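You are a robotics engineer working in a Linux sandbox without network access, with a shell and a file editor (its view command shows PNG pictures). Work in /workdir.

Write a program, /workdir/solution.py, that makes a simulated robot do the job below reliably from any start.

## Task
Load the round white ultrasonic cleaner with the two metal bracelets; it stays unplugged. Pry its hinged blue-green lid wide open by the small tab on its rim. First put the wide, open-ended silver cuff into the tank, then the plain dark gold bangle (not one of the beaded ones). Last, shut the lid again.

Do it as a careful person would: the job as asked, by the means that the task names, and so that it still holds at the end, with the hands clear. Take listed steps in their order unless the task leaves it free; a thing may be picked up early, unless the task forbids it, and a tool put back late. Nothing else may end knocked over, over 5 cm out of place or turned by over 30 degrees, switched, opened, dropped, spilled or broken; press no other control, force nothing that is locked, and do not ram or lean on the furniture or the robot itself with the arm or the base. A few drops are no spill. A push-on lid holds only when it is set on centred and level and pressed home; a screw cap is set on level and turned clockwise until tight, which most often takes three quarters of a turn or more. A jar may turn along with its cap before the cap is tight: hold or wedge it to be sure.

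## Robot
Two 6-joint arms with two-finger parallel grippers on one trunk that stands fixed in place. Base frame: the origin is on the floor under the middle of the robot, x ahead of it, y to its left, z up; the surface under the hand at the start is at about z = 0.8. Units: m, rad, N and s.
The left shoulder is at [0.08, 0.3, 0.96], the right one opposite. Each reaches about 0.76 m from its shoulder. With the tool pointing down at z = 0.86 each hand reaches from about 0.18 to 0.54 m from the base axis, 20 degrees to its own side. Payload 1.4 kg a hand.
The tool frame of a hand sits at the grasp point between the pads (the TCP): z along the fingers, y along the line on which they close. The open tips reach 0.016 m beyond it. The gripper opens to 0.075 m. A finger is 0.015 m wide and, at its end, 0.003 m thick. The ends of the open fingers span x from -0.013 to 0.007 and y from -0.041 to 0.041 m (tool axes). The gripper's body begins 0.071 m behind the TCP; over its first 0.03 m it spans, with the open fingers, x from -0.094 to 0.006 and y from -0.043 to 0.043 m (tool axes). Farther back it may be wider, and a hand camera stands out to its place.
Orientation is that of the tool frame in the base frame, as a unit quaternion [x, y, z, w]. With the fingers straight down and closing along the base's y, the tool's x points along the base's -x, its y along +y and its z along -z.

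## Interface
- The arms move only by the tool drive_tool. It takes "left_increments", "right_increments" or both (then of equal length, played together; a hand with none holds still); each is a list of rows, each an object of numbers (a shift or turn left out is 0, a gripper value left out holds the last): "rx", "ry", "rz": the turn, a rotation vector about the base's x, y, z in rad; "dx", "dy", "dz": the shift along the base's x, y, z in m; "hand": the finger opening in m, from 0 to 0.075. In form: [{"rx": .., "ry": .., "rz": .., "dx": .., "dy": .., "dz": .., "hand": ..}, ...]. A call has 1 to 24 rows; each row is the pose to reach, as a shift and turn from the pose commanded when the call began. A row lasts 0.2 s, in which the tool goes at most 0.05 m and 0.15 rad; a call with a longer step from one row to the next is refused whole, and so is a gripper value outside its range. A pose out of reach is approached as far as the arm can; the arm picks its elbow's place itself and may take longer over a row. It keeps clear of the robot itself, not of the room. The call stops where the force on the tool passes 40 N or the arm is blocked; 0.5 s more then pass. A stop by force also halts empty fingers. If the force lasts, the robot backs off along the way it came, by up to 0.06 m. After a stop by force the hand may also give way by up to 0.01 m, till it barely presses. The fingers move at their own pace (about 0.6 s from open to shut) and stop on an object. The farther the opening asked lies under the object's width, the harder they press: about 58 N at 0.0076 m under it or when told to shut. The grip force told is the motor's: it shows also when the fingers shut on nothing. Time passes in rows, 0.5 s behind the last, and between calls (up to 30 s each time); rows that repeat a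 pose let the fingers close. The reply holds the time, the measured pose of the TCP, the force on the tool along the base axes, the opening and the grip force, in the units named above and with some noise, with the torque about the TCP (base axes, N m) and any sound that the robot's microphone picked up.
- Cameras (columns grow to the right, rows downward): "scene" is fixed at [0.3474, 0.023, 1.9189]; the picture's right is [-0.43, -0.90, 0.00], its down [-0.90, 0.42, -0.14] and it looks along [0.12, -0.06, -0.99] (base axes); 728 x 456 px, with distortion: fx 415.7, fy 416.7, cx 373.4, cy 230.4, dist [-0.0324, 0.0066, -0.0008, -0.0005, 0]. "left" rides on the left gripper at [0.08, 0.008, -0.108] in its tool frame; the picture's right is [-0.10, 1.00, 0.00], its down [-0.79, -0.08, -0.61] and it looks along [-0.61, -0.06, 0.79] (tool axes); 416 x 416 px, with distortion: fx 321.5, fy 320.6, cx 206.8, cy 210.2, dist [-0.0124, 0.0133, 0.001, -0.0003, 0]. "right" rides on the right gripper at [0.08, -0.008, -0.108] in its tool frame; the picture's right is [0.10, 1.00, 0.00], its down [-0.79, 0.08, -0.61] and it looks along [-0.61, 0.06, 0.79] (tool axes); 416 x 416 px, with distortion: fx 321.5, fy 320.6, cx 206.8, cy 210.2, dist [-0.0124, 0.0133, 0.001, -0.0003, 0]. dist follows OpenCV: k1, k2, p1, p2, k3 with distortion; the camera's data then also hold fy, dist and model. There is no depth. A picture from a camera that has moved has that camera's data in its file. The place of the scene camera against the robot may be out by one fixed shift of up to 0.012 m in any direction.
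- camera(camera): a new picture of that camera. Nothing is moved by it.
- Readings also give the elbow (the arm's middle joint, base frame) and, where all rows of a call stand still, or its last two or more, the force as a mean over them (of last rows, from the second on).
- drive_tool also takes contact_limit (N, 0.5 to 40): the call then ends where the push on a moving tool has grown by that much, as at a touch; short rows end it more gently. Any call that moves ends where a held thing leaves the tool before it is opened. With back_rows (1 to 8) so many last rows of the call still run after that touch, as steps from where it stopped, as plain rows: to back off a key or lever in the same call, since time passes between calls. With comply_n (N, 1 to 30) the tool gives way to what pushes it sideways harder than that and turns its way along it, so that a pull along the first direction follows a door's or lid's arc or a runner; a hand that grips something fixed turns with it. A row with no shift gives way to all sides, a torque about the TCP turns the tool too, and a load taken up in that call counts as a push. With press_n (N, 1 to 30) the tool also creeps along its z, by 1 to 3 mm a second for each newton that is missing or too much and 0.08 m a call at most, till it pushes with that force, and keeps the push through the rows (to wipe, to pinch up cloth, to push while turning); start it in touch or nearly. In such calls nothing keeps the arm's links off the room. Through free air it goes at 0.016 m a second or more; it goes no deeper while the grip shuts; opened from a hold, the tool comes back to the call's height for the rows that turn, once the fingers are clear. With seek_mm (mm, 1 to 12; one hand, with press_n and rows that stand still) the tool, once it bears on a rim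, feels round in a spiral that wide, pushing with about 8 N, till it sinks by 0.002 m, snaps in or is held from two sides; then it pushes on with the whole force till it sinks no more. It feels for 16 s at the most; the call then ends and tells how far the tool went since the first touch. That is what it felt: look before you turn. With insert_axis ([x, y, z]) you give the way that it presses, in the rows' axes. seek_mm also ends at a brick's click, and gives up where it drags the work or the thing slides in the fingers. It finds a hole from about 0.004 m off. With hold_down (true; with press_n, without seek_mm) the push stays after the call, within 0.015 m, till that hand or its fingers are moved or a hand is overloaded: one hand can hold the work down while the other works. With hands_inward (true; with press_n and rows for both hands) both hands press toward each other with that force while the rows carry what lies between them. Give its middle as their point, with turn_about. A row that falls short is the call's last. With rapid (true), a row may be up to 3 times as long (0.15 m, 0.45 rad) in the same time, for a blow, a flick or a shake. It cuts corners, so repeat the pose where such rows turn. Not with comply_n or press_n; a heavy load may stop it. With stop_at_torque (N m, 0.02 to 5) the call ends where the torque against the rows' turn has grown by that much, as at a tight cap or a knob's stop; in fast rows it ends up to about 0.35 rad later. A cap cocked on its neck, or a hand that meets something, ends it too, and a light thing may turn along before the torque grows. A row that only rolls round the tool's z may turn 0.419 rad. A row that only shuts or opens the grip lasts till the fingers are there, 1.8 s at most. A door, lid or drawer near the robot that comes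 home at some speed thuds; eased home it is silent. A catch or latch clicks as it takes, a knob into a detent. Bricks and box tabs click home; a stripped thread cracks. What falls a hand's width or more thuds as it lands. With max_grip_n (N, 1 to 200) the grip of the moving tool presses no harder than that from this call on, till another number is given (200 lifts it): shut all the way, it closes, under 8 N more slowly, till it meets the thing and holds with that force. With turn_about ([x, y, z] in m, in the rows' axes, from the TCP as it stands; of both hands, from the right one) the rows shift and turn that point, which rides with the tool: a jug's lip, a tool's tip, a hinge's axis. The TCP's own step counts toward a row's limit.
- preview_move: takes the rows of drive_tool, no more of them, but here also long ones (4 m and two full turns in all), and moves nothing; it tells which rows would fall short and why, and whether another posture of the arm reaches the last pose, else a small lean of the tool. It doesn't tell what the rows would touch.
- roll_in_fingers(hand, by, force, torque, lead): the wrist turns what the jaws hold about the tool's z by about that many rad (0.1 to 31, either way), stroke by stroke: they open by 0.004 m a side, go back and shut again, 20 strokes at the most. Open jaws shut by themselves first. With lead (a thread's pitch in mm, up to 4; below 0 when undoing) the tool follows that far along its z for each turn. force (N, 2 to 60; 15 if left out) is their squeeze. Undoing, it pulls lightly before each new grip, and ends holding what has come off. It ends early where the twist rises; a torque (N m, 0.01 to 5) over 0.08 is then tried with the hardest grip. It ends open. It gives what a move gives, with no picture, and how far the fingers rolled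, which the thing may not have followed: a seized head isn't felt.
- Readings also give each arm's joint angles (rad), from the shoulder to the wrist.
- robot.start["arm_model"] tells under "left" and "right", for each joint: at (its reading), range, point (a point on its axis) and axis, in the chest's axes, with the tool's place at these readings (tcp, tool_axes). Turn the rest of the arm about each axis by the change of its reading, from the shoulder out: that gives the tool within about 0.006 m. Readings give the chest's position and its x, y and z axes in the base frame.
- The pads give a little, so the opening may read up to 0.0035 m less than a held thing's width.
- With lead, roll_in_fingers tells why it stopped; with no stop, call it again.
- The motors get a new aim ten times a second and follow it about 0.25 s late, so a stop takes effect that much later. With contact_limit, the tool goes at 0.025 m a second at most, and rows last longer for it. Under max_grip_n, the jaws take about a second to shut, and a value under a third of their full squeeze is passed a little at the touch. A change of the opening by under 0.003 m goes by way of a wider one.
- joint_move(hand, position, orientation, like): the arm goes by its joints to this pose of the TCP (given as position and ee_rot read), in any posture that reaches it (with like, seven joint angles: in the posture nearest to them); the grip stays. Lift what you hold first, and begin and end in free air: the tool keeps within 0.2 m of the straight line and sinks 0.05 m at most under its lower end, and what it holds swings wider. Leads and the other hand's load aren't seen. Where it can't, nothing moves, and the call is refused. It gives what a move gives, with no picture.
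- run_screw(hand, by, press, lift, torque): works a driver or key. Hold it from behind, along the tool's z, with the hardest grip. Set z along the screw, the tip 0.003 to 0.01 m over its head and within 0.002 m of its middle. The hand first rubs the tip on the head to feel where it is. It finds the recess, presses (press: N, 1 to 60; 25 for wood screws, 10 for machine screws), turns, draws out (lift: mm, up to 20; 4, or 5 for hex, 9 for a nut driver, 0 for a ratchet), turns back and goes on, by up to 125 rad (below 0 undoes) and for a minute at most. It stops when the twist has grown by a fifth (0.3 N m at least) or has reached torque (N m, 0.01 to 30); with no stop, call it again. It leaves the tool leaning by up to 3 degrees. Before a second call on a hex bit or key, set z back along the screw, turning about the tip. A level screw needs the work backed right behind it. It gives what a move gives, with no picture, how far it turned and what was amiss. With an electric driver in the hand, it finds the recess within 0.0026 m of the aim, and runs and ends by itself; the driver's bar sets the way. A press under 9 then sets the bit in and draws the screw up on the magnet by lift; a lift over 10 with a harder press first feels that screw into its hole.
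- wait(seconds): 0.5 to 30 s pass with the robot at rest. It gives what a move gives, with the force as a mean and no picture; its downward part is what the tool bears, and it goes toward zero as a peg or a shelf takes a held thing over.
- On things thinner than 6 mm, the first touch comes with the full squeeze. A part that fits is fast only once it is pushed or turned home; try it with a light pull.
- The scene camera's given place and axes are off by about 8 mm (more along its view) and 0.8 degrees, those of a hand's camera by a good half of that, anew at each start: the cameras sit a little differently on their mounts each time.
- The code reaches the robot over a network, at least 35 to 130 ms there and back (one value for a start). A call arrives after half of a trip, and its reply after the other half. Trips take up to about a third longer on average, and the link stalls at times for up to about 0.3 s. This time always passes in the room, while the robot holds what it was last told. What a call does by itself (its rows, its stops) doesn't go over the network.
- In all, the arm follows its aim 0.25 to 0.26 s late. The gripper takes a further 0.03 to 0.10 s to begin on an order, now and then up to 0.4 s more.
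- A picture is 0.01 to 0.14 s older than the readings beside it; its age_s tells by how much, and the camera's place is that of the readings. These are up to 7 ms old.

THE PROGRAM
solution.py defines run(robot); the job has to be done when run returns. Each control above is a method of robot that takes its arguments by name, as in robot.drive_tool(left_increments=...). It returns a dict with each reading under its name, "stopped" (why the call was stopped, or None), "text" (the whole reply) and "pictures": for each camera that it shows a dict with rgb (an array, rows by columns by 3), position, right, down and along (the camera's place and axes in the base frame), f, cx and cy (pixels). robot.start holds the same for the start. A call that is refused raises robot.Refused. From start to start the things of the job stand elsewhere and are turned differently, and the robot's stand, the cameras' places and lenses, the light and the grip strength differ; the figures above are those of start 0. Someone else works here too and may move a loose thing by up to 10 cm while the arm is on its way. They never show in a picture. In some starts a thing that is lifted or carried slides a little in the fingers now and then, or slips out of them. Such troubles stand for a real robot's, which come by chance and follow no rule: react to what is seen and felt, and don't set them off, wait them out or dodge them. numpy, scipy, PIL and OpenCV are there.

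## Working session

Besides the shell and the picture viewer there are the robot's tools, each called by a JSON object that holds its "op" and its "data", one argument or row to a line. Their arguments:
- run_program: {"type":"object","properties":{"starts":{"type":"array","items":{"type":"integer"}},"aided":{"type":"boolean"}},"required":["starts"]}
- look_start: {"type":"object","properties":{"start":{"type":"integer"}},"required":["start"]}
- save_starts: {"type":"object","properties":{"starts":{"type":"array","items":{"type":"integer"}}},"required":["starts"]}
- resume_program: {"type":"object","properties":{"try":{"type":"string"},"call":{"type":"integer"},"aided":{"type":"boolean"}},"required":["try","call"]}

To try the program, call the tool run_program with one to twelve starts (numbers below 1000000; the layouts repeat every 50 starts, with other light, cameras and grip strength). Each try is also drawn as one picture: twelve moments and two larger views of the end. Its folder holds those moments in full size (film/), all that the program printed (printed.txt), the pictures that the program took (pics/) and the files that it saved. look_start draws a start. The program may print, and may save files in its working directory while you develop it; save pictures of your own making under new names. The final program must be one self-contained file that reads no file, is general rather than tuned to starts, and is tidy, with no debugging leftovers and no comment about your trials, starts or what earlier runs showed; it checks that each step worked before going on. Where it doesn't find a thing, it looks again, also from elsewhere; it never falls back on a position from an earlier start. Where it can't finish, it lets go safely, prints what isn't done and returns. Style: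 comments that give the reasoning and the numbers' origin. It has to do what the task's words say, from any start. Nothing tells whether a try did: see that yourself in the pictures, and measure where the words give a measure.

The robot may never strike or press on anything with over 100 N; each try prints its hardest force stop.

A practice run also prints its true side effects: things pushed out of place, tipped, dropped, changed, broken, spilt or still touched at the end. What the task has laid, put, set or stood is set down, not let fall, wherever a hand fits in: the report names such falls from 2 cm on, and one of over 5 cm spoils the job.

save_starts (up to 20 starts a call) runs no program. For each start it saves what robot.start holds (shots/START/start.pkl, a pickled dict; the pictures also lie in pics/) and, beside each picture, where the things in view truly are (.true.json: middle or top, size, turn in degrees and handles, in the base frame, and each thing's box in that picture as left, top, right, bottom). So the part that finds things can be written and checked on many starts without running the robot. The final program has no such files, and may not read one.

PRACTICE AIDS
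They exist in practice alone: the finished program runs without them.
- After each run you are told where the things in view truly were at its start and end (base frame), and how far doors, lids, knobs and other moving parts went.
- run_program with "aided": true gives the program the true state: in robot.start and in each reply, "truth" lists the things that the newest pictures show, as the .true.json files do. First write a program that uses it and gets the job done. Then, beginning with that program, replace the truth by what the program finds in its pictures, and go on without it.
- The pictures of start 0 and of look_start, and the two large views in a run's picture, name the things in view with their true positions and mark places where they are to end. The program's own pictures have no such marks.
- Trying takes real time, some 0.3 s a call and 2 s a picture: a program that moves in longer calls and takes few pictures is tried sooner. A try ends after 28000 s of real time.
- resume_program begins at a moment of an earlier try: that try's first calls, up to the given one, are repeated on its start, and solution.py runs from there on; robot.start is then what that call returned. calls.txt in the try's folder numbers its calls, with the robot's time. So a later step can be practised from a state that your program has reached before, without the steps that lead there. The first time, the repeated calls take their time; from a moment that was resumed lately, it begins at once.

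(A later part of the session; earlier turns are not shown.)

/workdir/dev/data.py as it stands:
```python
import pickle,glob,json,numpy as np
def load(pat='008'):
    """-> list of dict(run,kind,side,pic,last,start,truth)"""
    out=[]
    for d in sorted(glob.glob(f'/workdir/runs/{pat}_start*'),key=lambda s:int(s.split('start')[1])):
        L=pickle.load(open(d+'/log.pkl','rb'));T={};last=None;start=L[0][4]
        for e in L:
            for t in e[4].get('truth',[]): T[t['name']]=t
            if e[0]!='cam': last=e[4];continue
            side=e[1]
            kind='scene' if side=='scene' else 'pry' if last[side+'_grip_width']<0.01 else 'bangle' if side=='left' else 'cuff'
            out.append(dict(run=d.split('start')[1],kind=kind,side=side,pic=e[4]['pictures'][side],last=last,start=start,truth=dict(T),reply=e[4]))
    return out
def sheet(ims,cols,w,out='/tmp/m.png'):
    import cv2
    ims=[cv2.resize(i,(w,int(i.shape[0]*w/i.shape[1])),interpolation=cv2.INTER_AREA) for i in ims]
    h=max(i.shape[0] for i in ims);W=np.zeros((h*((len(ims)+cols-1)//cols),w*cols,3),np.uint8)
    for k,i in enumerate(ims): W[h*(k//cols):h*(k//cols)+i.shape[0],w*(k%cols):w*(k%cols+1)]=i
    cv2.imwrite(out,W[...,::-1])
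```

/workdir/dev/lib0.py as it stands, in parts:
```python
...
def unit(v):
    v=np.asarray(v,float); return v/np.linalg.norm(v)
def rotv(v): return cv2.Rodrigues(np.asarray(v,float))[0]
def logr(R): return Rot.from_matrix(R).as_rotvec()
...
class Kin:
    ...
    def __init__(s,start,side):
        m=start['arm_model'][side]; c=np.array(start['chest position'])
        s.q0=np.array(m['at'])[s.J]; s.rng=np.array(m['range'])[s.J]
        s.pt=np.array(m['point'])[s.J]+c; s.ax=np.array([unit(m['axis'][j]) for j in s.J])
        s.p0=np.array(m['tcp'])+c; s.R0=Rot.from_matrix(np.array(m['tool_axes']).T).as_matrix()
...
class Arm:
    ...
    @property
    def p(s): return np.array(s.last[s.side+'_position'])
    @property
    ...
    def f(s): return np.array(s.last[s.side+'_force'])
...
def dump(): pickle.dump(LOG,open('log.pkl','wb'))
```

```bash
cd /workdir/dev; cat > vis.py <<'E'
import numpy as np, cv2
from lib0 import rotv,logr,unit
from scipy.spatial.transform import Rotation as Rot
UP=np.array([0.,0,1])
def yawed(a): return rotv([0,0,np.radians(a)])

def line(a,b,step=0.005):
    a,b=np.asarray(a,float),np.asarray(b,float);n=max(1,round(np.linalg.norm(b-a)/step))
    return np.c_[a+np.outer((np.arange(n)+0.5)/n,b-a),np.tile(unit(b-a),(n,1))]
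def arc(r,z,a):
    c,s=np.cos(a),np.sin(a)
    return np.c_[r*c,r*s,z+0*a,-s,c,0*a]
def around(n): return (np.arange(n)+0.5)*2*np.pi/n-np.pi
def moved(E,R,t): return np.c_[E[:,:3]@R.T+t,E[:,3:]@R.T]
def box_edges(lo,hi,eye,step):
    out=[np.zeros((0,6))];b=np.array([lo,hi],float);seen=np.array([eye<b[0],eye>b[1]])
    for k in range(3):
        i,j=(k+1)%3,(k+2)%3
        for u in (0,1):
            for v in (0,1):
                if seen[u,i] or seen[v,j]:
                    e=b.copy();e[:,i]=b[u,i];e[:,j]=b[v,j];e[:,k]+=[0.0015,-0.0015]
                    out.append(line(*e,step*(3 if seen[u,i] and seen[v,j] else 1)))
    return np.vstack(out)
def behind_box(E,lo,hi,eye):
    P=E[:,:3];d=eye-P+1e-12;a=(np.add(lo,5e-4)-P)/d;b=(np.subtract(hi,5e-4)-P)/d
    return np.maximum(np.minimum(a,b).max(1),0)<np.maximum(a,b).min(1)
def behind_wall(E,r,z0,z1,eye,gap=0.):
    P=E[:,:3];d=eye-P;a=(d[:,:2]**2).sum(1)+1e-12;b=(P[:,:2]*d[:,:2]).sum(1);q=b*b-a*((P[:,:2]**2).sum(1)-r*r)
    hid=np.zeros(len(P),bool)
    for s in (-1,1):
        t=(-b+s*np.sqrt(np.abs(q)))/a;X=P+t[:,None]*d
        hid|=(q>0)&(t>0)&(X[:,2]>z0)&(X[:,2]<z1)&(np.abs(np.arctan2(X[:,1],X[:,0]))>=gap)
    return hid
def flanks(r,z0,z1,eye,step,gap=0.):
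    out=[np.zeros((0,6))];d=np.hypot(*eye[:2])
    if d>r:
        for s in (-1,1):
            a=np.arctan2(eye[1],eye[0])+s*np.arccos(r/d)
            if np.cos(a)<=np.cos(gap): out.append(line([r*np.cos(a),r*np.sin(a),z0],[r*np.cos(a),r*np.sin(a),z1],step))
    return np.vstack(out)

CUFF=dict(ro=0.0275,ri=0.0258,rf=0.0285,h=0.024,gap=0.55,ex=1.0)
BANGLE=dict(ro=0.032,ri=0.030,rf=0.0325,h=0.0125,gap=0.,ex=1.0)
def ring(D,gap=None):
    g=D['gap'] if gap is None else gap
    def outline(eye):
        a=around(48);a=np.sign(a)*(g+np.abs(a)*(1-g/np.pi))
        def rad(a): return np.where(eye[0]*np.cos(a)+eye[1]*np.sin(a)>D['ro'],D['ro'],D['ri'])
        E=[arc(rad(a),z,a) for z in (0,D['h'])]+[flanks(D['rf'],0.002,D['h']-0.002,eye,0.003,g)]
        if g:
            for e in (-g,g):
                r=(D['ro']+D['ri'])/2
                E.append(line([r*np.cos(e),r*np.sin(e),0.001],[r*np.cos(e),r*np.sin(e),D['h']-0.001],0.003))
        E=np.vstack(E)
        E=E[~behind_wall(E,(D['ro']+D['ri'])/2,0,D['h'],eye,g+0.02*(g>0))]
        return E*[D['ex'],1,1,D['ex'],1,1]
    return outline

C=dict(rb=0.075,rr=0.0735,ri=0.0625,zr=0.11,rl=0.075,zl=0.114,tx0=-0.102,tx1=-0.074,ty=0.02,tz0=0.111,tz1=0.119,
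       bx=-0.121,by=0.052,bz0=0.004,bz1=0.052,hx0=0.074,hx1=0.093,hy=0.02,hz0=0.11,hz1=0.122,kr=0.008,kz=0.056,zs=0.099,rs=0.076)
HINGE=np.array([0.085,0,0.115])
def lid_pose(a):
    R=rotv([0,np.radians(a),0]);return R,HINGE-R@HINGE
def lid(a):
    R,t=lid_pose(a)
    def outline(eye):
        e=R.T@(eye-t);tab=([C['tx0'],-C['ty'],C['tz0']],[C['tx1'],C['ty'],C['tz1']])
        an=around(64);an=an[np.abs(np.sin(an))>0.28]
        E=np.vstack([arc(C['rl'],C['zl'],an),box_edges(*tab,e,0.003),box_edges([C['hx0'],-C['hy'],C['hz0']],[C['hx1'],C['hy'],C['hz1']],e,0.01)])
        return moved(E[~behind_box(E,*tab,e)],R,t)
    return outline
def cleaner(a):
    def outline(eye):
        box=([C['bx'],-C['by'],C['bz0']],[-0.072,C['by'],C['bz1']])
        E=[box_edges(*box,eye,0.006),flanks(C['rb'],0.02,0.1,eye,0.008),moved(arc(C['kr'],C['kz'],around(10)),np.eye(3),[-0.1,0,0]),arc(C['rs'],C['zs'],around(32))]
        if a is not None: E.append(lid(a)(eye))
        if a!=0: E+=[arc(C['ri'],C['zr'],around(72)),arc(C['rr'],C['zr'],around(40))]
        E=np.vstack(E)
        return E[~behind_wall(E,0.072,0,0.109,eye)&~behind_box(E,*box,eye)]
    return outline

def fingers(w):
    o=[(5,2.4,14),(5,3.1,10),(5,6.6,-10),(5,14.6,-30)];i=[(4,-0.3,16),(-2,0,15.7),(-5,0,14),(-13,0,1)]
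    o,i=np.array(o)/1000,np.array(i)/1000
    E=np.vstack([line(a,b,0.002) for c in (o,i) for a,b in zip(c,c[1:])]+[line([0.005,0.0004,0.016],[0.005,0.0016,0.016],0.0003)])
    E[:,1]+=w/2
    E=np.vstack([E,E*[1,-1,1,1,-1,1]])
    return lambda eye:E

class View:
    def __init__(s,pic,shift=np.zeros(3),width=None):
        s.A=np.array([pic['right'],pic['down'],pic['along']],float);s.eye=np.array(pic['position'])+shift@s.A
        K=np.array([[pic['f'],0,pic['cx']],[0,pic.get('fy',pic['f']),pic['cy']],[0,0,1]])
        im=cv2.undistort(pic['rgb'],K,np.array(pic.get('dist',np.zeros(5)),float))
        s.zoom=2 if width is None else 1
        if s.zoom>1:
            im=cv2.resize(im,None,fx=2,fy=2,interpolation=cv2.INTER_CUBIC);K=np.array([[2,0,.5],[0,2,.5],[0,0,1]])@K
        s.K=K;s.rgb=im
        L=np.log(cv2.GaussianBlur(im.astype('f4'),(0,0),1.0)+25)
        ch=np.dstack([L.mean(2),2*(L[...,1]-L[...,0]),1.5*(L[...,1]-L[...,2])])
        gx,gy=cv2.Sobel(ch,-1,1,0)/8,cv2.Sobel(ch,-1,0,1)/8
        en=cv2.GaussianBlur((gx*gx+gy*gy).sum(2),(0,0),2.0)
        ed=np.dstack([(gx*gx-gy*gy).sum(2),2*(gx*gy).sum(2)])/(en+0.02**2)[...,None]
        ed/=np.sqrt(np.maximum(np.linalg.norm(ed,axis=2),1))[...,None]
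        s.free=np.zeros(im.shape[:2],np.uint8);s.free[4:-4,4:-4]=1
        s.edges=ed*s.free[...,None];s.blur={}
    def hide(s,pts,grow=5):
        h=cv2.convexHull(s.project(pts).astype(np.int32));cv2.fillConvexPoly(s.free,h,0);cv2.polylines(s.free,[h],True,0,2*grow);s.edges*=s.free[...,None]
    def project(s,X):
        q=(X-s.eye)@(s.K@s.A).T
        return q[...,:2]/np.maximum(q[...,2:],1e-3)
    @staticmethod
    def sample(m,uv):
        uv=uv.astype('f4');return cv2.remap(m,uv.reshape(-1,uv.shape[-2],2),None,cv2.INTER_LINEAR).reshape(uv.shape[:-1]+m.shape[2:])
    def normals(s,P,T):
        uv=s.project(P);d=s.project(P+1e-4*T)-uv;d/=np.linalg.norm(d,axis=-1,keepdims=True)+1e-12
        return uv,d[...,::-1]*[1,-1]
    def support(s,uv,n,blur=0):
        if blur and blur not in s.blur: s.blur[blur]=cv2.GaussianBlur(s.edges,(0,0),blur)
        e=s.sample(s.blur[blur] if blur else s.edges,uv)
        return e[...,0]*(n[...,0]**2-n[...,1]**2)+e[...,1]*2*n[...,0]*n[...,1]
    def score(s,outline,R,t,blur=0):
        E=moved(outline(R.T@(s.eye-t)),R,t);uv,n=s.normals(E[:,:3],E[:,3:])
        return s.support(uv,n,blur).sum()/max(s.sample(s.free,uv).sum(),0.6*len(E))
    def refine(s,outline,R,t,R0,sr,t0,st,reach=(8,6,5,4,3,3,2,2,2)):
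        for sg in reach:
            E=moved(outline(R.T@(s.eye-t)),R,t);P=E[:,:3];uv,n=s.normals(P,E[:,3:])
            d=np.arange(-2*sg,2*sg+0.1,0.5)
            v=s.support(uv[:,None]+d[:,None]*n[:,None],n[:,None])*np.exp(-0.5*(d/(1.5*sg))**2)
            r=d[v.argmax(1)];w=np.clip(v.max(1),0,1)**2/(1+(r/(0.6*sg))**2)
            J=np.stack([((s.project(P+1e-5*a)-uv)*n).sum(1)/1e-5 for a in np.eye(3)],1);J=np.c_[J,np.cross(P-t,J)]
            prior=(1.5*sg/np.r_[st*np.ones(3),np.radians(sr)*np.ones(3)])**2
            x=np.linalg.solve(J.T@(J*w[:,None])+np.diag(prior),J.T@(w*r)-prior*np.r_[t-t0,logr(R@R0.T)])
            t=t+x[:3];R=rotv(x[3:])@R
        return s.score(outline,R,t),R,t
    def candidates(s,outline,R0,sr,t0,st,n=8000,keep=8,blur=4):
        rng=np.random.default_rng(0);E=moved(outline(R0.T@(s.eye-t0)),R0,t0);E=E[::1+len(E)//130];mid=E[:,:3].mean(0)
        Rs=Rot.from_rotvec(rng.normal(size=(n,3))*np.radians(sr)).as_matrix();ts=mid+rng.normal(size=(n,3))*st
        def ev(Rs,ts):
            uv,nn=s.normals((E[:,:3]-mid)@Rs.transpose(0,2,1)+ts[:,None],E[:,3:]@Rs.transpose(0,2,1))
            return s.support(uv,nn,blur).mean(1),uv
        v,uv=ev(Rs,ts)
        top=np.repeat(np.argsort(-v)[:100],30)
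        Rs=Rot.from_rotvec(rng.normal(size=(3000,3))*np.radians(np.minimum(sr,5))*0.4).as_matrix()@Rs[top];ts=ts[top]+rng.normal(size=(3000,3))*st*0.2
        v,uv=ev(Rs,ts)
        out=[]
        for _ in range(keep):
            k=v.argmax();out.append((Rs[k]@R0,ts[k]+Rs[k]@(t0-mid)));v[np.linalg.norm(uv-uv[k],axis=2).mean(1)<1.5*blur]=-9
        return out
    def fit(s,outline,R0,sr,t0,st,**kw):
        return max((s.refine(outline,R,t,R0,sr,t0,st) for R,t in s.candidates(outline,R0,sr,t0,st,**kw)),key=lambda f:f[0])
    def draw(s,outline,R,t,im=None,col=(255,0,0),k=2):
        im=cv2.resize(s.rgb,None,fx=k,fy=k,interpolation=cv2.INTER_CUBIC) if im is None else im
        for u in s.project(moved(outline(R.T@(s.eye-t)),R,t)[:,:3]): cv2.circle(im,tuple((np.clip((u+.5)*k-.5,-99,9999)*4).astype(int).tolist()),5,col,-1,cv2.LINE_AA,2)
        return im
def hide_hand(v,p,R,w):
    for s in (-1,1):
        a=np.array([(5,0,16),(5,2,16),(-5,0,16),(-13,0,1),(5,7,-10),(5,0,-10)]);b=np.array([(-13,0,1),(5,7,-10),(5,30,-62),(5,0,-62),(-70,0,-45),(-70,0,-62)])
        for c in (a,b): v.hide((c/1000+[0,w/2,0])*[1,s,1]@R.T+p,4)
    v.hide(np.array([(6,y,z) for y in (-70,70) for z in (-58,-90)])/1000@R.T+p)
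def calib(st,h):
    v=View(st['pictures'][h],width=0.075);p=np.array(st[h+'_position']);R=Rot.from_quat(st[h+'_ee_rot']).as_matrix()
    sc,R1,t=v.fit(fingers(st[h+'_grip_width']),R,0.3,p,0.004,n=3000,blur=2)
    return v.A@(p-t),sc,v,R1,t
E
cat > t1.py <<'E'
from vis import *
from data import *
import time
np.set_printoptions(precision=1,suppress=True,linewidth=200)
S=[];ims=[];CAL={}
for s in range(30):
  st=pickle.load(open(f'../shots/{s}/start.pkl','rb'))
  for h in ('left','right'):
    sh,sc,v,R,t=calib(st,h);S.append(np.r_[sh*1000,sc*10]);CAL[str(s),h]=sh
    ims.append((sc,v.draw(fingers(.075),R,t)[260:560,130:730]))
S=np.array(S);print(S.mean(0),S.std(0),S.min(0),S.max(0))
pickle.dump(CAL,open('cal.pkl','wb'))
ims=[i for _,i in sorted(ims,key=lambda x:x[0])[:3]]
D=load()
for d in [d for d in D if d['kind']=='pry']:
    h=d['side'];v=View(d['pic'],CAL[d['run'],h],0.);p=np.array(d['last'][h+'_position']);M=Rot.from_quat(d['last'][h+'_ee_rot']).as_matrix();hide_hand(v,p,M,0)
    t0=np.r_[d['truth']['cleaner lid']['centre'][:2],0.8];T=time.time()
    sc,R,t=v.fit(cleaner(0),np.eye(3),3.5,t0,0.015)
    tab=np.array([-0.091,0,.115])
    print(d['run'],h,round(sc,2),(R@tab+t-tab-t0)*1000,np.degrees(logr(R)),round(time.time()-T,1))
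    if d['run']=='0' : ims.append(v.draw(cleaner(0),R,t)[:416])
sheet(ims[:2]+ims[3:],2,800)
E
python3 t1.py
```

```text
[-0.3  1.5 -0.1 11.5] [2.7 2.7 4.2 0.7] [-4.9 -6.8 -9.9  9.4] [ 8.3  8.3  8.1 12.4]
0 left 0.63 [ 0.6 -7.3  5.4] [ 1.2  1.7 -1.6] 0.4
0 left 0.68 [ 4.5 -3.6  4.8] [1.2 5.6 1.7] 0.3
0 right 0.64 [-0.8  7.3  6.2] [ 2.   1.5 -1. ] 0.3
0 right 0.64 [-3.4  0.6  7.1] [ 3.1 -0.6 -1.5] 0.3
2 left 0.63 [ 6.6 -2.   1. ] [ 3.1  1.4 -1.1] 0.3
2 left 0.68 [ 9.6  0.6 -1.5] [1.7 5.5 1.3] 0.3
3 right 0.63 [ 1.5 -0.2  0.9] [-1.2 -1.6 -0.9] 0.3
3 right 0.68 [ 4.4 -1.1  0.8] [-1.3  2.8 -1.7] 0.3
6 left 0.63 [ 7.3 -5.7 -4.4] [ 3.   2.4 -1. ] 0.3
6 left 0.67 [ 6.9 -4.2 -5.2] [3.  2.4 0.7] 0.3
6 right 0.63 [  7.2  -1.6 -16.2] [ 0.5  3.6 -0.2] 0.3
6 right 0.66 [ 10.2  -4.  -17.5] [ 0.9  3.  -0.2] 0.3
7 left 0.58 [-7.1 -9.2 15.6] [-2.1  1.2 -0.6] 0.3
7 left 0.65 [-8.7 -5.3 15.7] [-2.1  0.1  0.4] 0.3
7 right 0.59 [-2.   3.8  2.6] [2.3 1.2 0.3] 0.3
7 right 0.66 [2.8 0.4 2.5] [ 2.6  4.8 -0.1] 0.3
9 left 0.64 [ 5.4  0.6 -8.6] [ 2.9  1.6 -1. ] 0.3
9 left 0.65 [ 1.5  9.4 -5.3] [ 1.7  0.2 -0.6] 0.3
9 right 0.66 [-5.1  6.5 10.5] [ 3.8  1.2 -0.2] 0.3
9 right 0.65 [-4.6 -1.6 11.5] [ 3.9  3.7 -0.5] 0.4
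13 left 0.62 [  8.   -3.7 -10.3] [ 0.4  4.  -0.8] 0.3
13 left 0.63 [ 6.6 -1.1 -9.6] [-0.3  1.2 -0. ] 0.3
13 right 0.57 [1.6 4.6 9.1] [-3.3  1.   1. ] 0.3
13 right 0.72 [6.  3.5 6.5] [-2.7  5.1 -1.1] 0.3
17 left 0.63 [ 1.4 -6.6  3.8] [ 2.3  2.  -1.5] 0.3
17 left 0.68 [ 2.6 -7.1  3.2] [ 2.5  1.9 -0.7] 0.4
19 right 0.64 [-0.8 11.3  6.3] [-0.1  1.2  0. ] 0.3
19 right 0.71 [-0.7  4.4  6.3] [0.9 2.8 0.1] 0.3
24 right 0.64 [-4.3  8.   9.6] [ 4.6 -0.  -0.3] 0.3
24 right 0.61 [-4.5  1.3  8.9] [ 3.9  0.9 -1.1] 0.3
28 left 0.65 [ -7.2 -13.9  16.6] [ 2.8 -0.4  0.2] 0.3
28 left 0.71 [-4.1 -8.8 14.7] [ 0.6  2.1 -0.2] 0.3
28 right 0.6 [-3.   3.3  2.9] [-1.   0.3 -0.1] 0.3
28 right 0.72 [0.1 1.6 2.4] [-0.9  3.  -0.3] 0.3
29 right 0.6 [  7.1  -1.2 -13.3] [-2.6 -0.1 -0.2] 0.3
29 right 0.69 [ 11.2  -2.3 -13.2] [-3.4  4.3  0.5] 0.3
```

View /tmp/m.png

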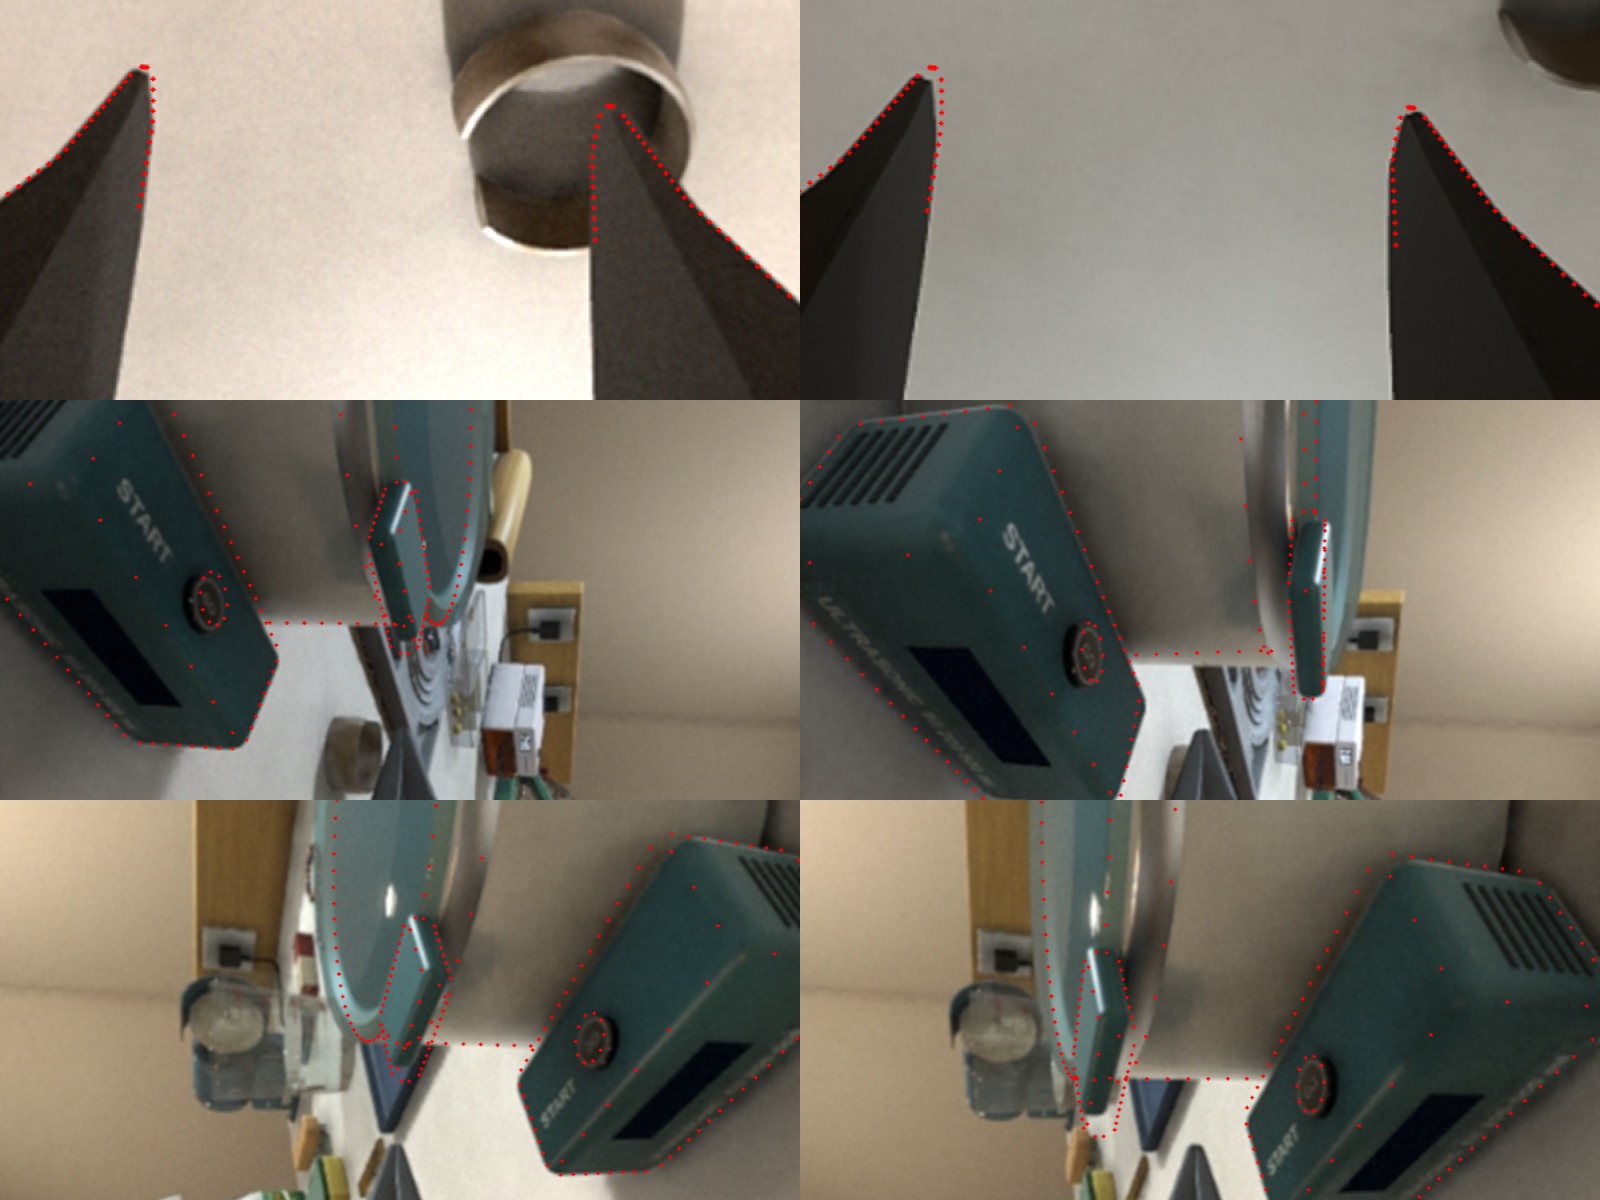

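```bash
cd /workdir/dev; python3 - <<'E'
s=open('vis.py').read()
a=s.index('def box_edges');b=s.index('def behind_box')
s=s[:a]+'''def box_edges(lo,hi,eye,step,rnd=0.002):
    out=[np.zeros((0,6))];b=np.array([np.add(lo,rnd),np.subtract(hi,rnd)]);seen=np.array([eye<b[0],eye>b[1]])
    for k in range(3):
        i,j=(k+1)%3,(k+2)%3
        for u in (0,1):
            for v in (0,1):
                if seen[u,i]!=seen[v,j]:
                    e=b.copy();e[:,i]=b[u,i];e[:,j]=b[v,j]
                    n=unit(np.cross(e[1]-e[0],eye-e[0]));n*=np.sign(n@(e[0]-b.mean(0)))
                    out.append(line(*(e+rnd*n),step))
    return np.vstack(out)
'''+s[b:]
s=s.replace("def behind_box(E,lo,hi,eye):","def behind_box(E,lo,hi,eye,m=0.002):").replace("np.add(lo,5e-4)","np.add(lo,m)").replace("np.subtract(hi,5e-4)","np.subtract(hi,m)")
s=s.replace("rs=0.076)","rs=0.076,br=0.004,bx1=-0.074,dy=0.022,dz0=0.026,dz1=0.040)")
s=s.replace("rl=0.075,zl=0.114","rl=0.0745,zl=0.111")
s=s.replace("[-0.072,C['by'],C['bz1']]","[C['bx1'],C['by'],C['bz1']]").replace("box_edges(*box,eye,0.006)","box_edges(*box,eye,0.005,C['br'])")
s=s.replace("        if a is not None: E.append","""        if eye[0]<C['bx']-0.04 and eye[2]<0.4:
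            w=[(C['bx'],y,z) for y,z in ((-C['dy'],C['dz0']),(C['dy'],C['dz0']),(C['dy'],C['dz1']),(-C['dy'],C['dz1']))]
            E+=[line(w[i-1],w[i],0.007) for i in range(4)]
        if a is not None: E.append""")
s=s.replace("if a!=0: E+=[arc(C['ri'],C['zr'],around(72)),arc(C['rr'],C['zr'],around(40))]","if eye[2]>0.15: E.append(arc(C['ri'],C['zr'],around(72 if a!=0 else 32)))\n        if a!=0: E.append(arc(C['rr'],C['zr'],around(40)))")
s=s.replace("L=np.log(cv2.GaussianBlur(im.astype('f4'),(0,0),1.0)+25)","L=cv2.GaussianBlur(np.log(im.astype('f4')+30),(0,0),1.0)")
s=s.replace("behind_wall(E,0.072,0,0.109,eye)","behind_wall(E,0.072,0,0.107,eye)")
open('vis.py','w').write(s)
E
cat > t2.py <<'E'
from vis import *
from data import *
import vis,time
np.set_printoptions(precision=1,suppress=True,linewidth=200)
CAL=pickle.load(open('cal.pkl','rb'))
def view(d):
    h=d['side']
    if h=='scene': return View(d['pic'])
    w=d['last'][h+'_grip_width']
    v=View(d['pic'],CAL[d['run'],h],w);p=np.array(d['last'][h+'_position']);M=Rot.from_quat(d['last'][h+'_ee_rot']).as_matrix();hide_hand(v,p,M,w);return v
if __name__=='__main__':
  D=load();A=load('004');B=load('006')
  S=[d for d in D if d['kind']=='pry'][::3]+[d for d in D if d['kind']=='scene'][2:6]+[A[i] for i in (0,1,3,5,8)]+[B[i] for i in (0,8,9,11)]
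  F=[]
  for d in S:
    c=d['truth']['ultrasonic cleaner'];R0=yawed(c['yaw']+90);t0=np.r_[c['centre'][:2],0.8]+R0[:,0]*0.016;a=round(d['truth']['cleaner lid']['now'])
    F.append([view(d),cleaner(a),None,None,R0,3.5 if d['side']!='scene' else 0.5,t0,0.015])
  for it in range(5):
    for f in F: f[2:4]=f[0].fit(f[1],*f[4:])[1:]
    print(np.array([f[0].score(*f[1:4]) for f in F])*10)
    for k in C:
        if k in('zr','ty'): continue
        v0=C[k];res=[]
        for dv in np.array([0,-2,-1,1,2])*[0.001,0.001,0.0005,0.0005,0.0005][it]:
            C[k]=v0+dv;r=[f[0].refine(*f[1:],reach=(3,2)) for f in F];res.append((np.mean([x[0] for x in r])-abs(dv)*0.3,v0+dv,r))
        _,C[k],r=max(res,key=lambda x:x[0])
        for f,x in zip(F,r): f[2:4]=x[1:]
    print({k:round(float(v),4) for k,v in C.items()},flush=True)
  sheet([F[i][0].draw(*F[i][1:4])[:560] for i in (0,1,16,17,22,24)],3,540)
E
time python3 t2.py
```

```text
[7.6 8.  7.2 8.5 7.  7.1 7.1 7.5 7.5 7.9 7.9 8.1 7.4 8.1 6.8 6.5 7.7 6.  7.6 7.5 7.2 6.4 8.5 8.6 8.6]
{'rb': 0.075, 'rr': 0.0755, 'ri': 0.0635, 'zr': 0.11, 'rl': 0.0765, 'zl': 0.111, 'tx0': -0.1, 'tx1': -0.075, 'ty': 0.02, 'tz0': 0.112, 'tz1': 0.119, 'bx': -0.121, 'by': 0.052, 'bz0': 0.003, 'bz1': 0.052, 'hx0': 0.075, 'hx1': 0.091, 'hy': 0.019, 'hz0': 0.112, 'hz1': 0.122, 'kr': 0.008, 'kz': 0.056, 'zs': 0.098, 'rs': 0.076, 'br': 0.004, 'bx1': -0.074, 'dy': 0.024, 'dz0': 0.024, 'dz1': 0.041}
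[ 9.4  9.   8.9  9.6  9.   8.3  8.7  9.4  9.4  8.5  9.1  9.7  8.6  8.6  8.7  8.4  8.6  7.4  9.6  8.9  8.3  6.9 10.2  9.5 10.1]
{'rb': 0.076, 'rr': 0.0765, 'ri': 0.0635, 'zr': 0.11, 'rl': 0.0775, 'zl': 0.111, 'tx0': -0.099, 'tx1': -0.074, 'ty': 0.02, 'tz0': 0.112, 'tz1': 0.119, 'bx': -0.121, 'by': 0.053, 'bz0': 0.001, 'bz1': 0.052, 'hx0': 0.075, 'hx1': 0.091, 'hy': 0.019, 'hz0': 0.112, 'hz1': 0.12, 'kr': 0.009, 'kz': 0.056, 'zs': 0.098, 'rs': 0.076, 'br': 0.004, 'bx1': -0.074, 'dy': 0.025, 'dz0': 0.024, 'dz1': 0.041}
[ 9.5  9.4  9.3  9.9  9.4  9.2  9.2  9.7  9.7  9.8  9.5  9.5  8.5  8.4  8.6  8.4  8.9  8.   9.6  9.1  9.   7.1 10.4  9.9 11.2]
{'rb': 0.076, 'rr': 0.0765, 'ri': 0.064, 'zr': 0.11, 'rl': 0.0775, 'zl': 0.111, 'tx0': -0.098, 'tx1': -0.073, 'ty': 0.02, 'tz0': 0.112, 'tz1': 0.119, 'bx': -0.1215, 'by': 0.053, 'bz0': 0.001, 'bz1': 0.052, 'hx0': 0.0745, 'hx1': 0.091, 'hy': 0.019, 'hz0': 0.112, 'hz1': 0.119, 'kr': 0.0085, 'kz': 0.0555, 'zs': 0.0985, 'rs': 0.0765, 'br': 0.004, 'bx1': -0.074, 'dy': 0.025, 'dz0': 0.0235, 'dz1': 0.041}
[ 9.8  9.8  9.5  9.8  9.8  9.4  9.2  9.8  9.8  9.9  9.7 10.   8.8  8.9  8.8  8.6  9.4  8.4 10.   9.5  9.5  7.1 10.8  9.9 11.3]
{'rb': 0.076, 'rr': 0.0765, 'ri': 0.064, 'zr': 0.11, 'rl': 0.077, 'zl': 0.111, 'tx0': -0.097, 'tx1': -0.0725, 'ty': 0.02, 'tz0': 0.1115, 'tz1': 0.1185, 'bx': -0.1215, 'by': 0.053, 'bz0': 0.001, 'bz1': 0.052, 'hx0': 0.0745, 'hx1': 0.09, 'hy': 0.019, 'hz0': 0.1115, 'hz1': 0.119, 'kr': 0.0085, 'kz': 0.0555, 'zs': 0.0985, 'rs': 0.0765, 'br': 0.0045, 'bx1': -0.0735, 'dy': 0.025, 'dz0': 0.0235, 'dz1': 0.041}
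[10.1  9.9  9.7  9.7  9.8  9.6  9.4  9.8 10.1 10.1  9.8 10.1  8.9  9.   8.9  9.   9.5  8.1 10.2  9.4  9.3  7.1 10.9  9.7 11.2]
{'rb': 0.076, 'rr': 0.0765, 'ri': 0.064, 'zr': 0.11, 'rl': 0.0775, 'zl': 0.1115, 'tx0': -0.097, 'tx1': -0.0725, 'ty': 0.02, 'tz0': 0.1115, 'tz1': 0.1185, 'bx': -0.1215, 'by': 0.053, 'bz0': 0.0005, 'bz1': 0.052, 'hx0': 0.075, 'hx1': 0.09, 'hy': 0.019, 'hz0': 0.1115, 'hz1': 0.119, 'kr': 0.0085, 'kz': 0.0555, 'zs': 0.0985, 'rs': 0.0765, 'br': 0.005, 'bx1': -0.0735, 'dy': 0.0245, 'dz0': 0.0235, 'dz1': 0.041}
real	2m22.227s
user	2m19.541s
sys	0m2.278s
```

View /tmp/m.png

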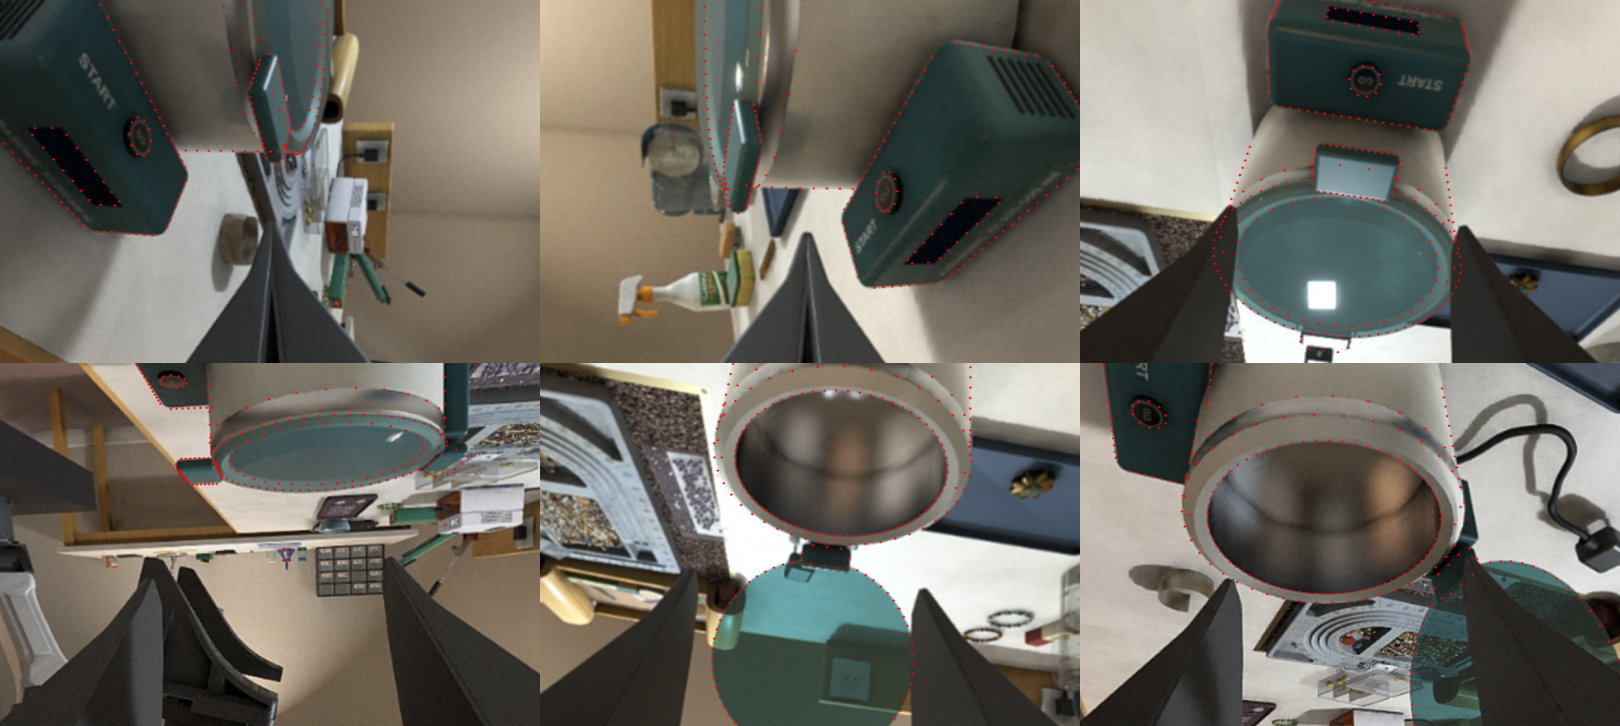

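```bash
cd /workdir/dev; python3 - <<'E'
s=open('vis.py').read()
s=s.replace("HINGE=np","C.update({'rb': 0.076, 'rr': 0.0765, 'ri': 0.064, 'zr': 0.11, 'rl': 0.077, 'zl': 0.1115, 'tx0': -0.097, 'tx1': -0.0725, 'ty': 0.02, 'tz0': 0.1115, 'tz1': 0.1185, 'bx': -0.1215, 'by': 0.053, 'bz0': 0.0005, 'bz1': 0.052, 'hx0': 0.075, 'hx1': 0.09, 'hy': 0.019, 'hz0': 0.1115, 'hz1': 0.119, 'kr': 0.0085, 'kz': 0.0555, 'zs': 0.0985, 'rs': 0.0765, 'br': 0.005, 'bx1': -0.0735, 'dy': 0.025, 'dz0': 0.0235, 'dz1': 0.041})\nHINGE=np",1)
s=s.replace("""    o=[(5,2.4,14),(5,3.1,10),(5,6.6,-10),(5,14.6,-30)];i=[(4,-0.3,16),(-2,0,15.7),(-5,0,14),(-13,0,1)]""","""    o=[(5,G['a'],14),(5,G['b'],10),(5,G['c'],-10),(5,G['d'],-30)];i=[(4,G['e'],15.7),(-2,0,15.5),(-5,G['f'],14),(-13,G['g'],1)]""")
s=s.replace("def fingers","G=dict(a=2.4,b=3.1,c=6.6,d=14.6,e=-0.3,f=0,g=0)\ndef fingers")
open('vis.py','w').write(s)
E
cat > t3.py <<'E'
from t2 import *
def tune(F,C,steps,skip=()):
  for st in steps:
    for f in F: f[2:4]=f[0].fit(f[1](),*f[4:])[1:]
    print(np.array([f[0].score(f[1](),*f[2:4]) for f in F])*10)
    for k in C:
        if k in skip: continue
        v0=C[k];res=[]
        for dv in np.array([0,-2,-1,1,2])*st*(40 if k in('gap','ex') else 1):
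            C[k]=v0+dv;r=[f[0].refine(f[1](),*f[2:],reach=(3,2)) for f in F];res.append((np.mean([x[0] for x in r])-(dv!=0)*0.001,v0+dv,r))
        _,C[k],r=max(res,key=lambda x:x[0])
        for f,x in zip(F,r): f[2:4]=x[1:]
    print({k:round(float(v),4) for k,v in C.items()},flush=True)
D=load();ims=[]
F=[]
for s in range(12):
  st=pickle.load(open(f'../shots/{s}/start.pkl','rb'))
  for h in ('left','right'): F.append([View(st['pictures'][h],width=.075),lambda:fingers(.075),0,0,Rot.from_quat(st[h+'_ee_rot']).as_matrix(),0.3,np.array(st[h+'_position']),0.004])
tune(F,G,[0.2,0.1])
ims+=[f[0].draw(f[1](),*f[2:4])[200:620,130:730] for f in F[:3]]
for s in range(30):
  st=pickle.load(open(f'../shots/{s}/start.pkl','rb'))
  for h in ('left','right'): CAL[str(s),h]=calib(st,h)[0]
print(np.mean(list(CAL.values()),0)*1000);pickle.dump(CAL,open('cal.pkl','wb'))
for k,n,M in (('cuff','silver cuff',CUFF),('bangle','gold bangle',BANGLE)):
    F=[]
    for d in D:
      if d['kind']==k and n in [t['name'] for t in d['reply']['truth']]:
        c=d['truth'][n];F.append([view(d),lambda:ring(M),0,0,yawed(c['yaw']),3.5,np.r_[c['centre'][:2],0.8],0.012])
    tune(F,M,[0.0005,0.0005,0.0003],('rf',) if k=='cuff' else ('rf','gap'))
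    print(np.array([np.r_[(f[3]-f[6])*1000,np.degrees(logr(f[2]@f[4].T))] for f in F]).T)
    ims+=[f[0].draw(f[1](),*f[2:4])[:420,130:730] for f in F[2:10:3]]
sheet(ims,3,500)
E
time python3 t3.py
```

```text
[11.4 12.  10.2 11.3 11.4 10.8 11.7 11.8 11.2 11.7 11.2 11.7 11.9 11.6 10.3 11.5 11.1 11.4 11.3 11.1 12.  11.  11.6 11.8]
{'a': 2.4, 'b': 3.5, 'c': 7.0, 'd': 15.0, 'e': 0.1, 'f': -0.4, 'g': -0.4}
[13.  13.2 12.2 12.7 13.2 12.6 13.  13.3 13.1 13.4 12.9 13.4 13.3 13.4 12.6 13.  12.5 12.4 12.8 12.4 13.4 12.9 13.2 13.5]
{'a': 2.6, 'b': 3.7, 'c': 7.2, 'd': 15.2, 'e': 0.1, 'f': -0.6, 'g': -0.6}
[-0.3  1.1 -0.1]
[ 8.9  8.8  9.4  9.1  9.9  9.5  9.2  9.2  8.2  8.5  9.8 10.2 10.   9.4  9.   9.3  9.4 10.   7.8  8.5  9.4  9.8  8.1  8.7]
{'ro': 0.027, 'ri': 0.0258, 'rf': 0.0285, 'h': 0.024, 'gap': 0.53, 'ex': 1.02}
[ 9.1  9.5 10.1  9.7 10.   9.9  9.7 10.   8.3  8.5  9.7 10.  10.4  9.8  9.5  9.5  9.8 10.6  8.   8.5  9.7 10.3  9.   8.5]
{'ro': 0.027, 'ri': 0.0258, 'rf': 0.0285, 'h': 0.024, 'gap': 0.53, 'ex': 1.02}
[ 9.1  9.5 10.1  9.7 10.   9.9  9.7 10.   8.3  8.5  9.7 10.  10.4  9.8  9.5  9.5  9.8 10.6  8.   8.5  9.7 10.3  9.   8.5]
{'ro': 0.027, 'ri': 0.0258, 'rf': 0.0285, 'h': 0.024, 'gap': 0.53, 'ex': 1.032}
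[[  6.6   5.9 -10.8  -0.1  -1.5  -0.8   0.    0.4  -0.1  -2.2   4.7   3.2  -0.2  -1.5   5.1   4.1   2.5   2.    7.2   6.2   1.    0.7  -2.7  -0.5]
 [ -1.2  -0.4  23.5   0.9  -3.8  -2.6   0.6   1.4   1.6   1.7  -3.   -2.4  -2.2  -2.5  -0.9  -1.2   0.7  -0.1  -2.   -2.   -2.1  -1.6  -7.3  -6.6]
 [  6.2   5.8   1.   -1.4  -2.6  -2.6  -5.3  -5.3   5.4   6.    8.    7.2   3.5   3.3   7.    6.2   7.8   7.1  10.1   8.8   1.3   1.5  -8.4  -7.8]
 [ -2.4  -2.4  -0.5  -0.2  -1.7  -2.4   0.4   0.7   0.3   0.5   0.4   0.4  -1.9  -2.4   2.1   1.6   1.2   1.4   4.8   5.1  -0.8   1.4  -1.2  -1.2]
 [ -2.2  -2.4   2.1   1.8   2.4   2.2   1.6   1.9  -0.    0.1  -1.7  -1.9  -0.8  -0.9  -0.6  -0.6  -0.1   0.1  -1.3  -1.3  -0.4   0.9   1.    0.9]
 [ -3.4  -2.9   1.4   1.3  -0.7  -0.9  -2.7  -2.8  -2.2  -1.4  -1.2  -1.3   0.6   0.8   0.    0.6  -0.4  -0.6  -1.8  -2.1  -0.5  -0.1   1.5   2. ]]
[11.  10.8 11.3 11.2 10.6 10.3 10.5 10.1 10.4 10.1 10.5 10.2 11.  11.2 11.6 11.8 10.4 10.3 10.9 10.4 10.3  9.8 10.4 10.3]
{'ro': 0.0315, 'ri': 0.03, 'rf': 0.0325, 'h': 0.0135, 'gap': 0.0, 'ex': 0.98}
[11.  11.3 11.6 11.6 11.2 11.1  9.7  9.8 11.7 11.4 10.6 10.1 12.2 11.7 11.3 11.2 11.4 11.5 12.  11.6 11.1 11.1 11.5 11.5]
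{'ro': 0.0315, 'ri': 0.031, 'rf': 0.0325, 'h': 0.014, 'gap': 0.0, 'ex': 0.98}
[11.2 11.  11.5 11.5 11.5 11.5  9.1  9.8 12.2 11.9 10.5 10.3 12.4 11.8 10.7 10.5 11.4 11.3 12.2 11.8 11.6 11.4 11.9 11.7]
{'ro': 0.0309, 'ri': 0.0316, 'rf': 0.0325, 'h': 0.0134, 'gap': 0.0, 'ex': 0.968}
[[ 1.8  2.   2.9  2.7  2.1  3.8 -0.6  1.4  5.2  4.   1.3  0.2 -0.6 -3.3 -0.3 -0.1 -0.4 -0.5 -0.6  0.1 -2.2 -2.4 -2.4 -2. ]
 [-3.4 -2.4  4.2  2.8 -1.2 -1.4 -0.6 -1.6 -3.4 -4.5 -1.9 -0.1 -1.5 -4.4  2.1  2.1 -0.9 -0.8  4.5  2.9 -8.6 -7.5 -1.8 -1.8]
 [ 2.   1.6 -4.9 -4.7 -5.7 -3.2 -4.8 -5.2  9.4  7.9 -9.5 -6.4 -4.5 -7.  -1.2 -1.5  0.9  0.8 -6.3 -5.7  9.6  8.4 -1.2 -0.4]
 [-0.7 -0.9  1.7  2.4  0.2  0.2  0.8  1.7 -0.6 -1.   1.1  2.3 -0.5 -1.1  1.7  1.7  0.  -0.1  2.1  2.  -0.3 -0.3 -0.9 -0.9]
 [-0.2 -0.3 -0.1 -0.3  0.8  0.8 -0.5 -0.5 -2.2 -1.9  1.5  0.4  1.5  1.2 -0.2 -0.3  1.3  1.4  2.3  2.3 -0.8 -0.8  2.9  3.1]
 [-0.  -0.  -0.  -0.   0.   0.  -0.   0.  -0.1 -0.  -0.  -0.1  0.   0.1 -0.  -0.  -0.1 -0.1 -0.  -0.1 -0.  -0.  -0.1 -0.1]]
real	0m51.011s
user	0m49.680s
sys	0m2.222s
```

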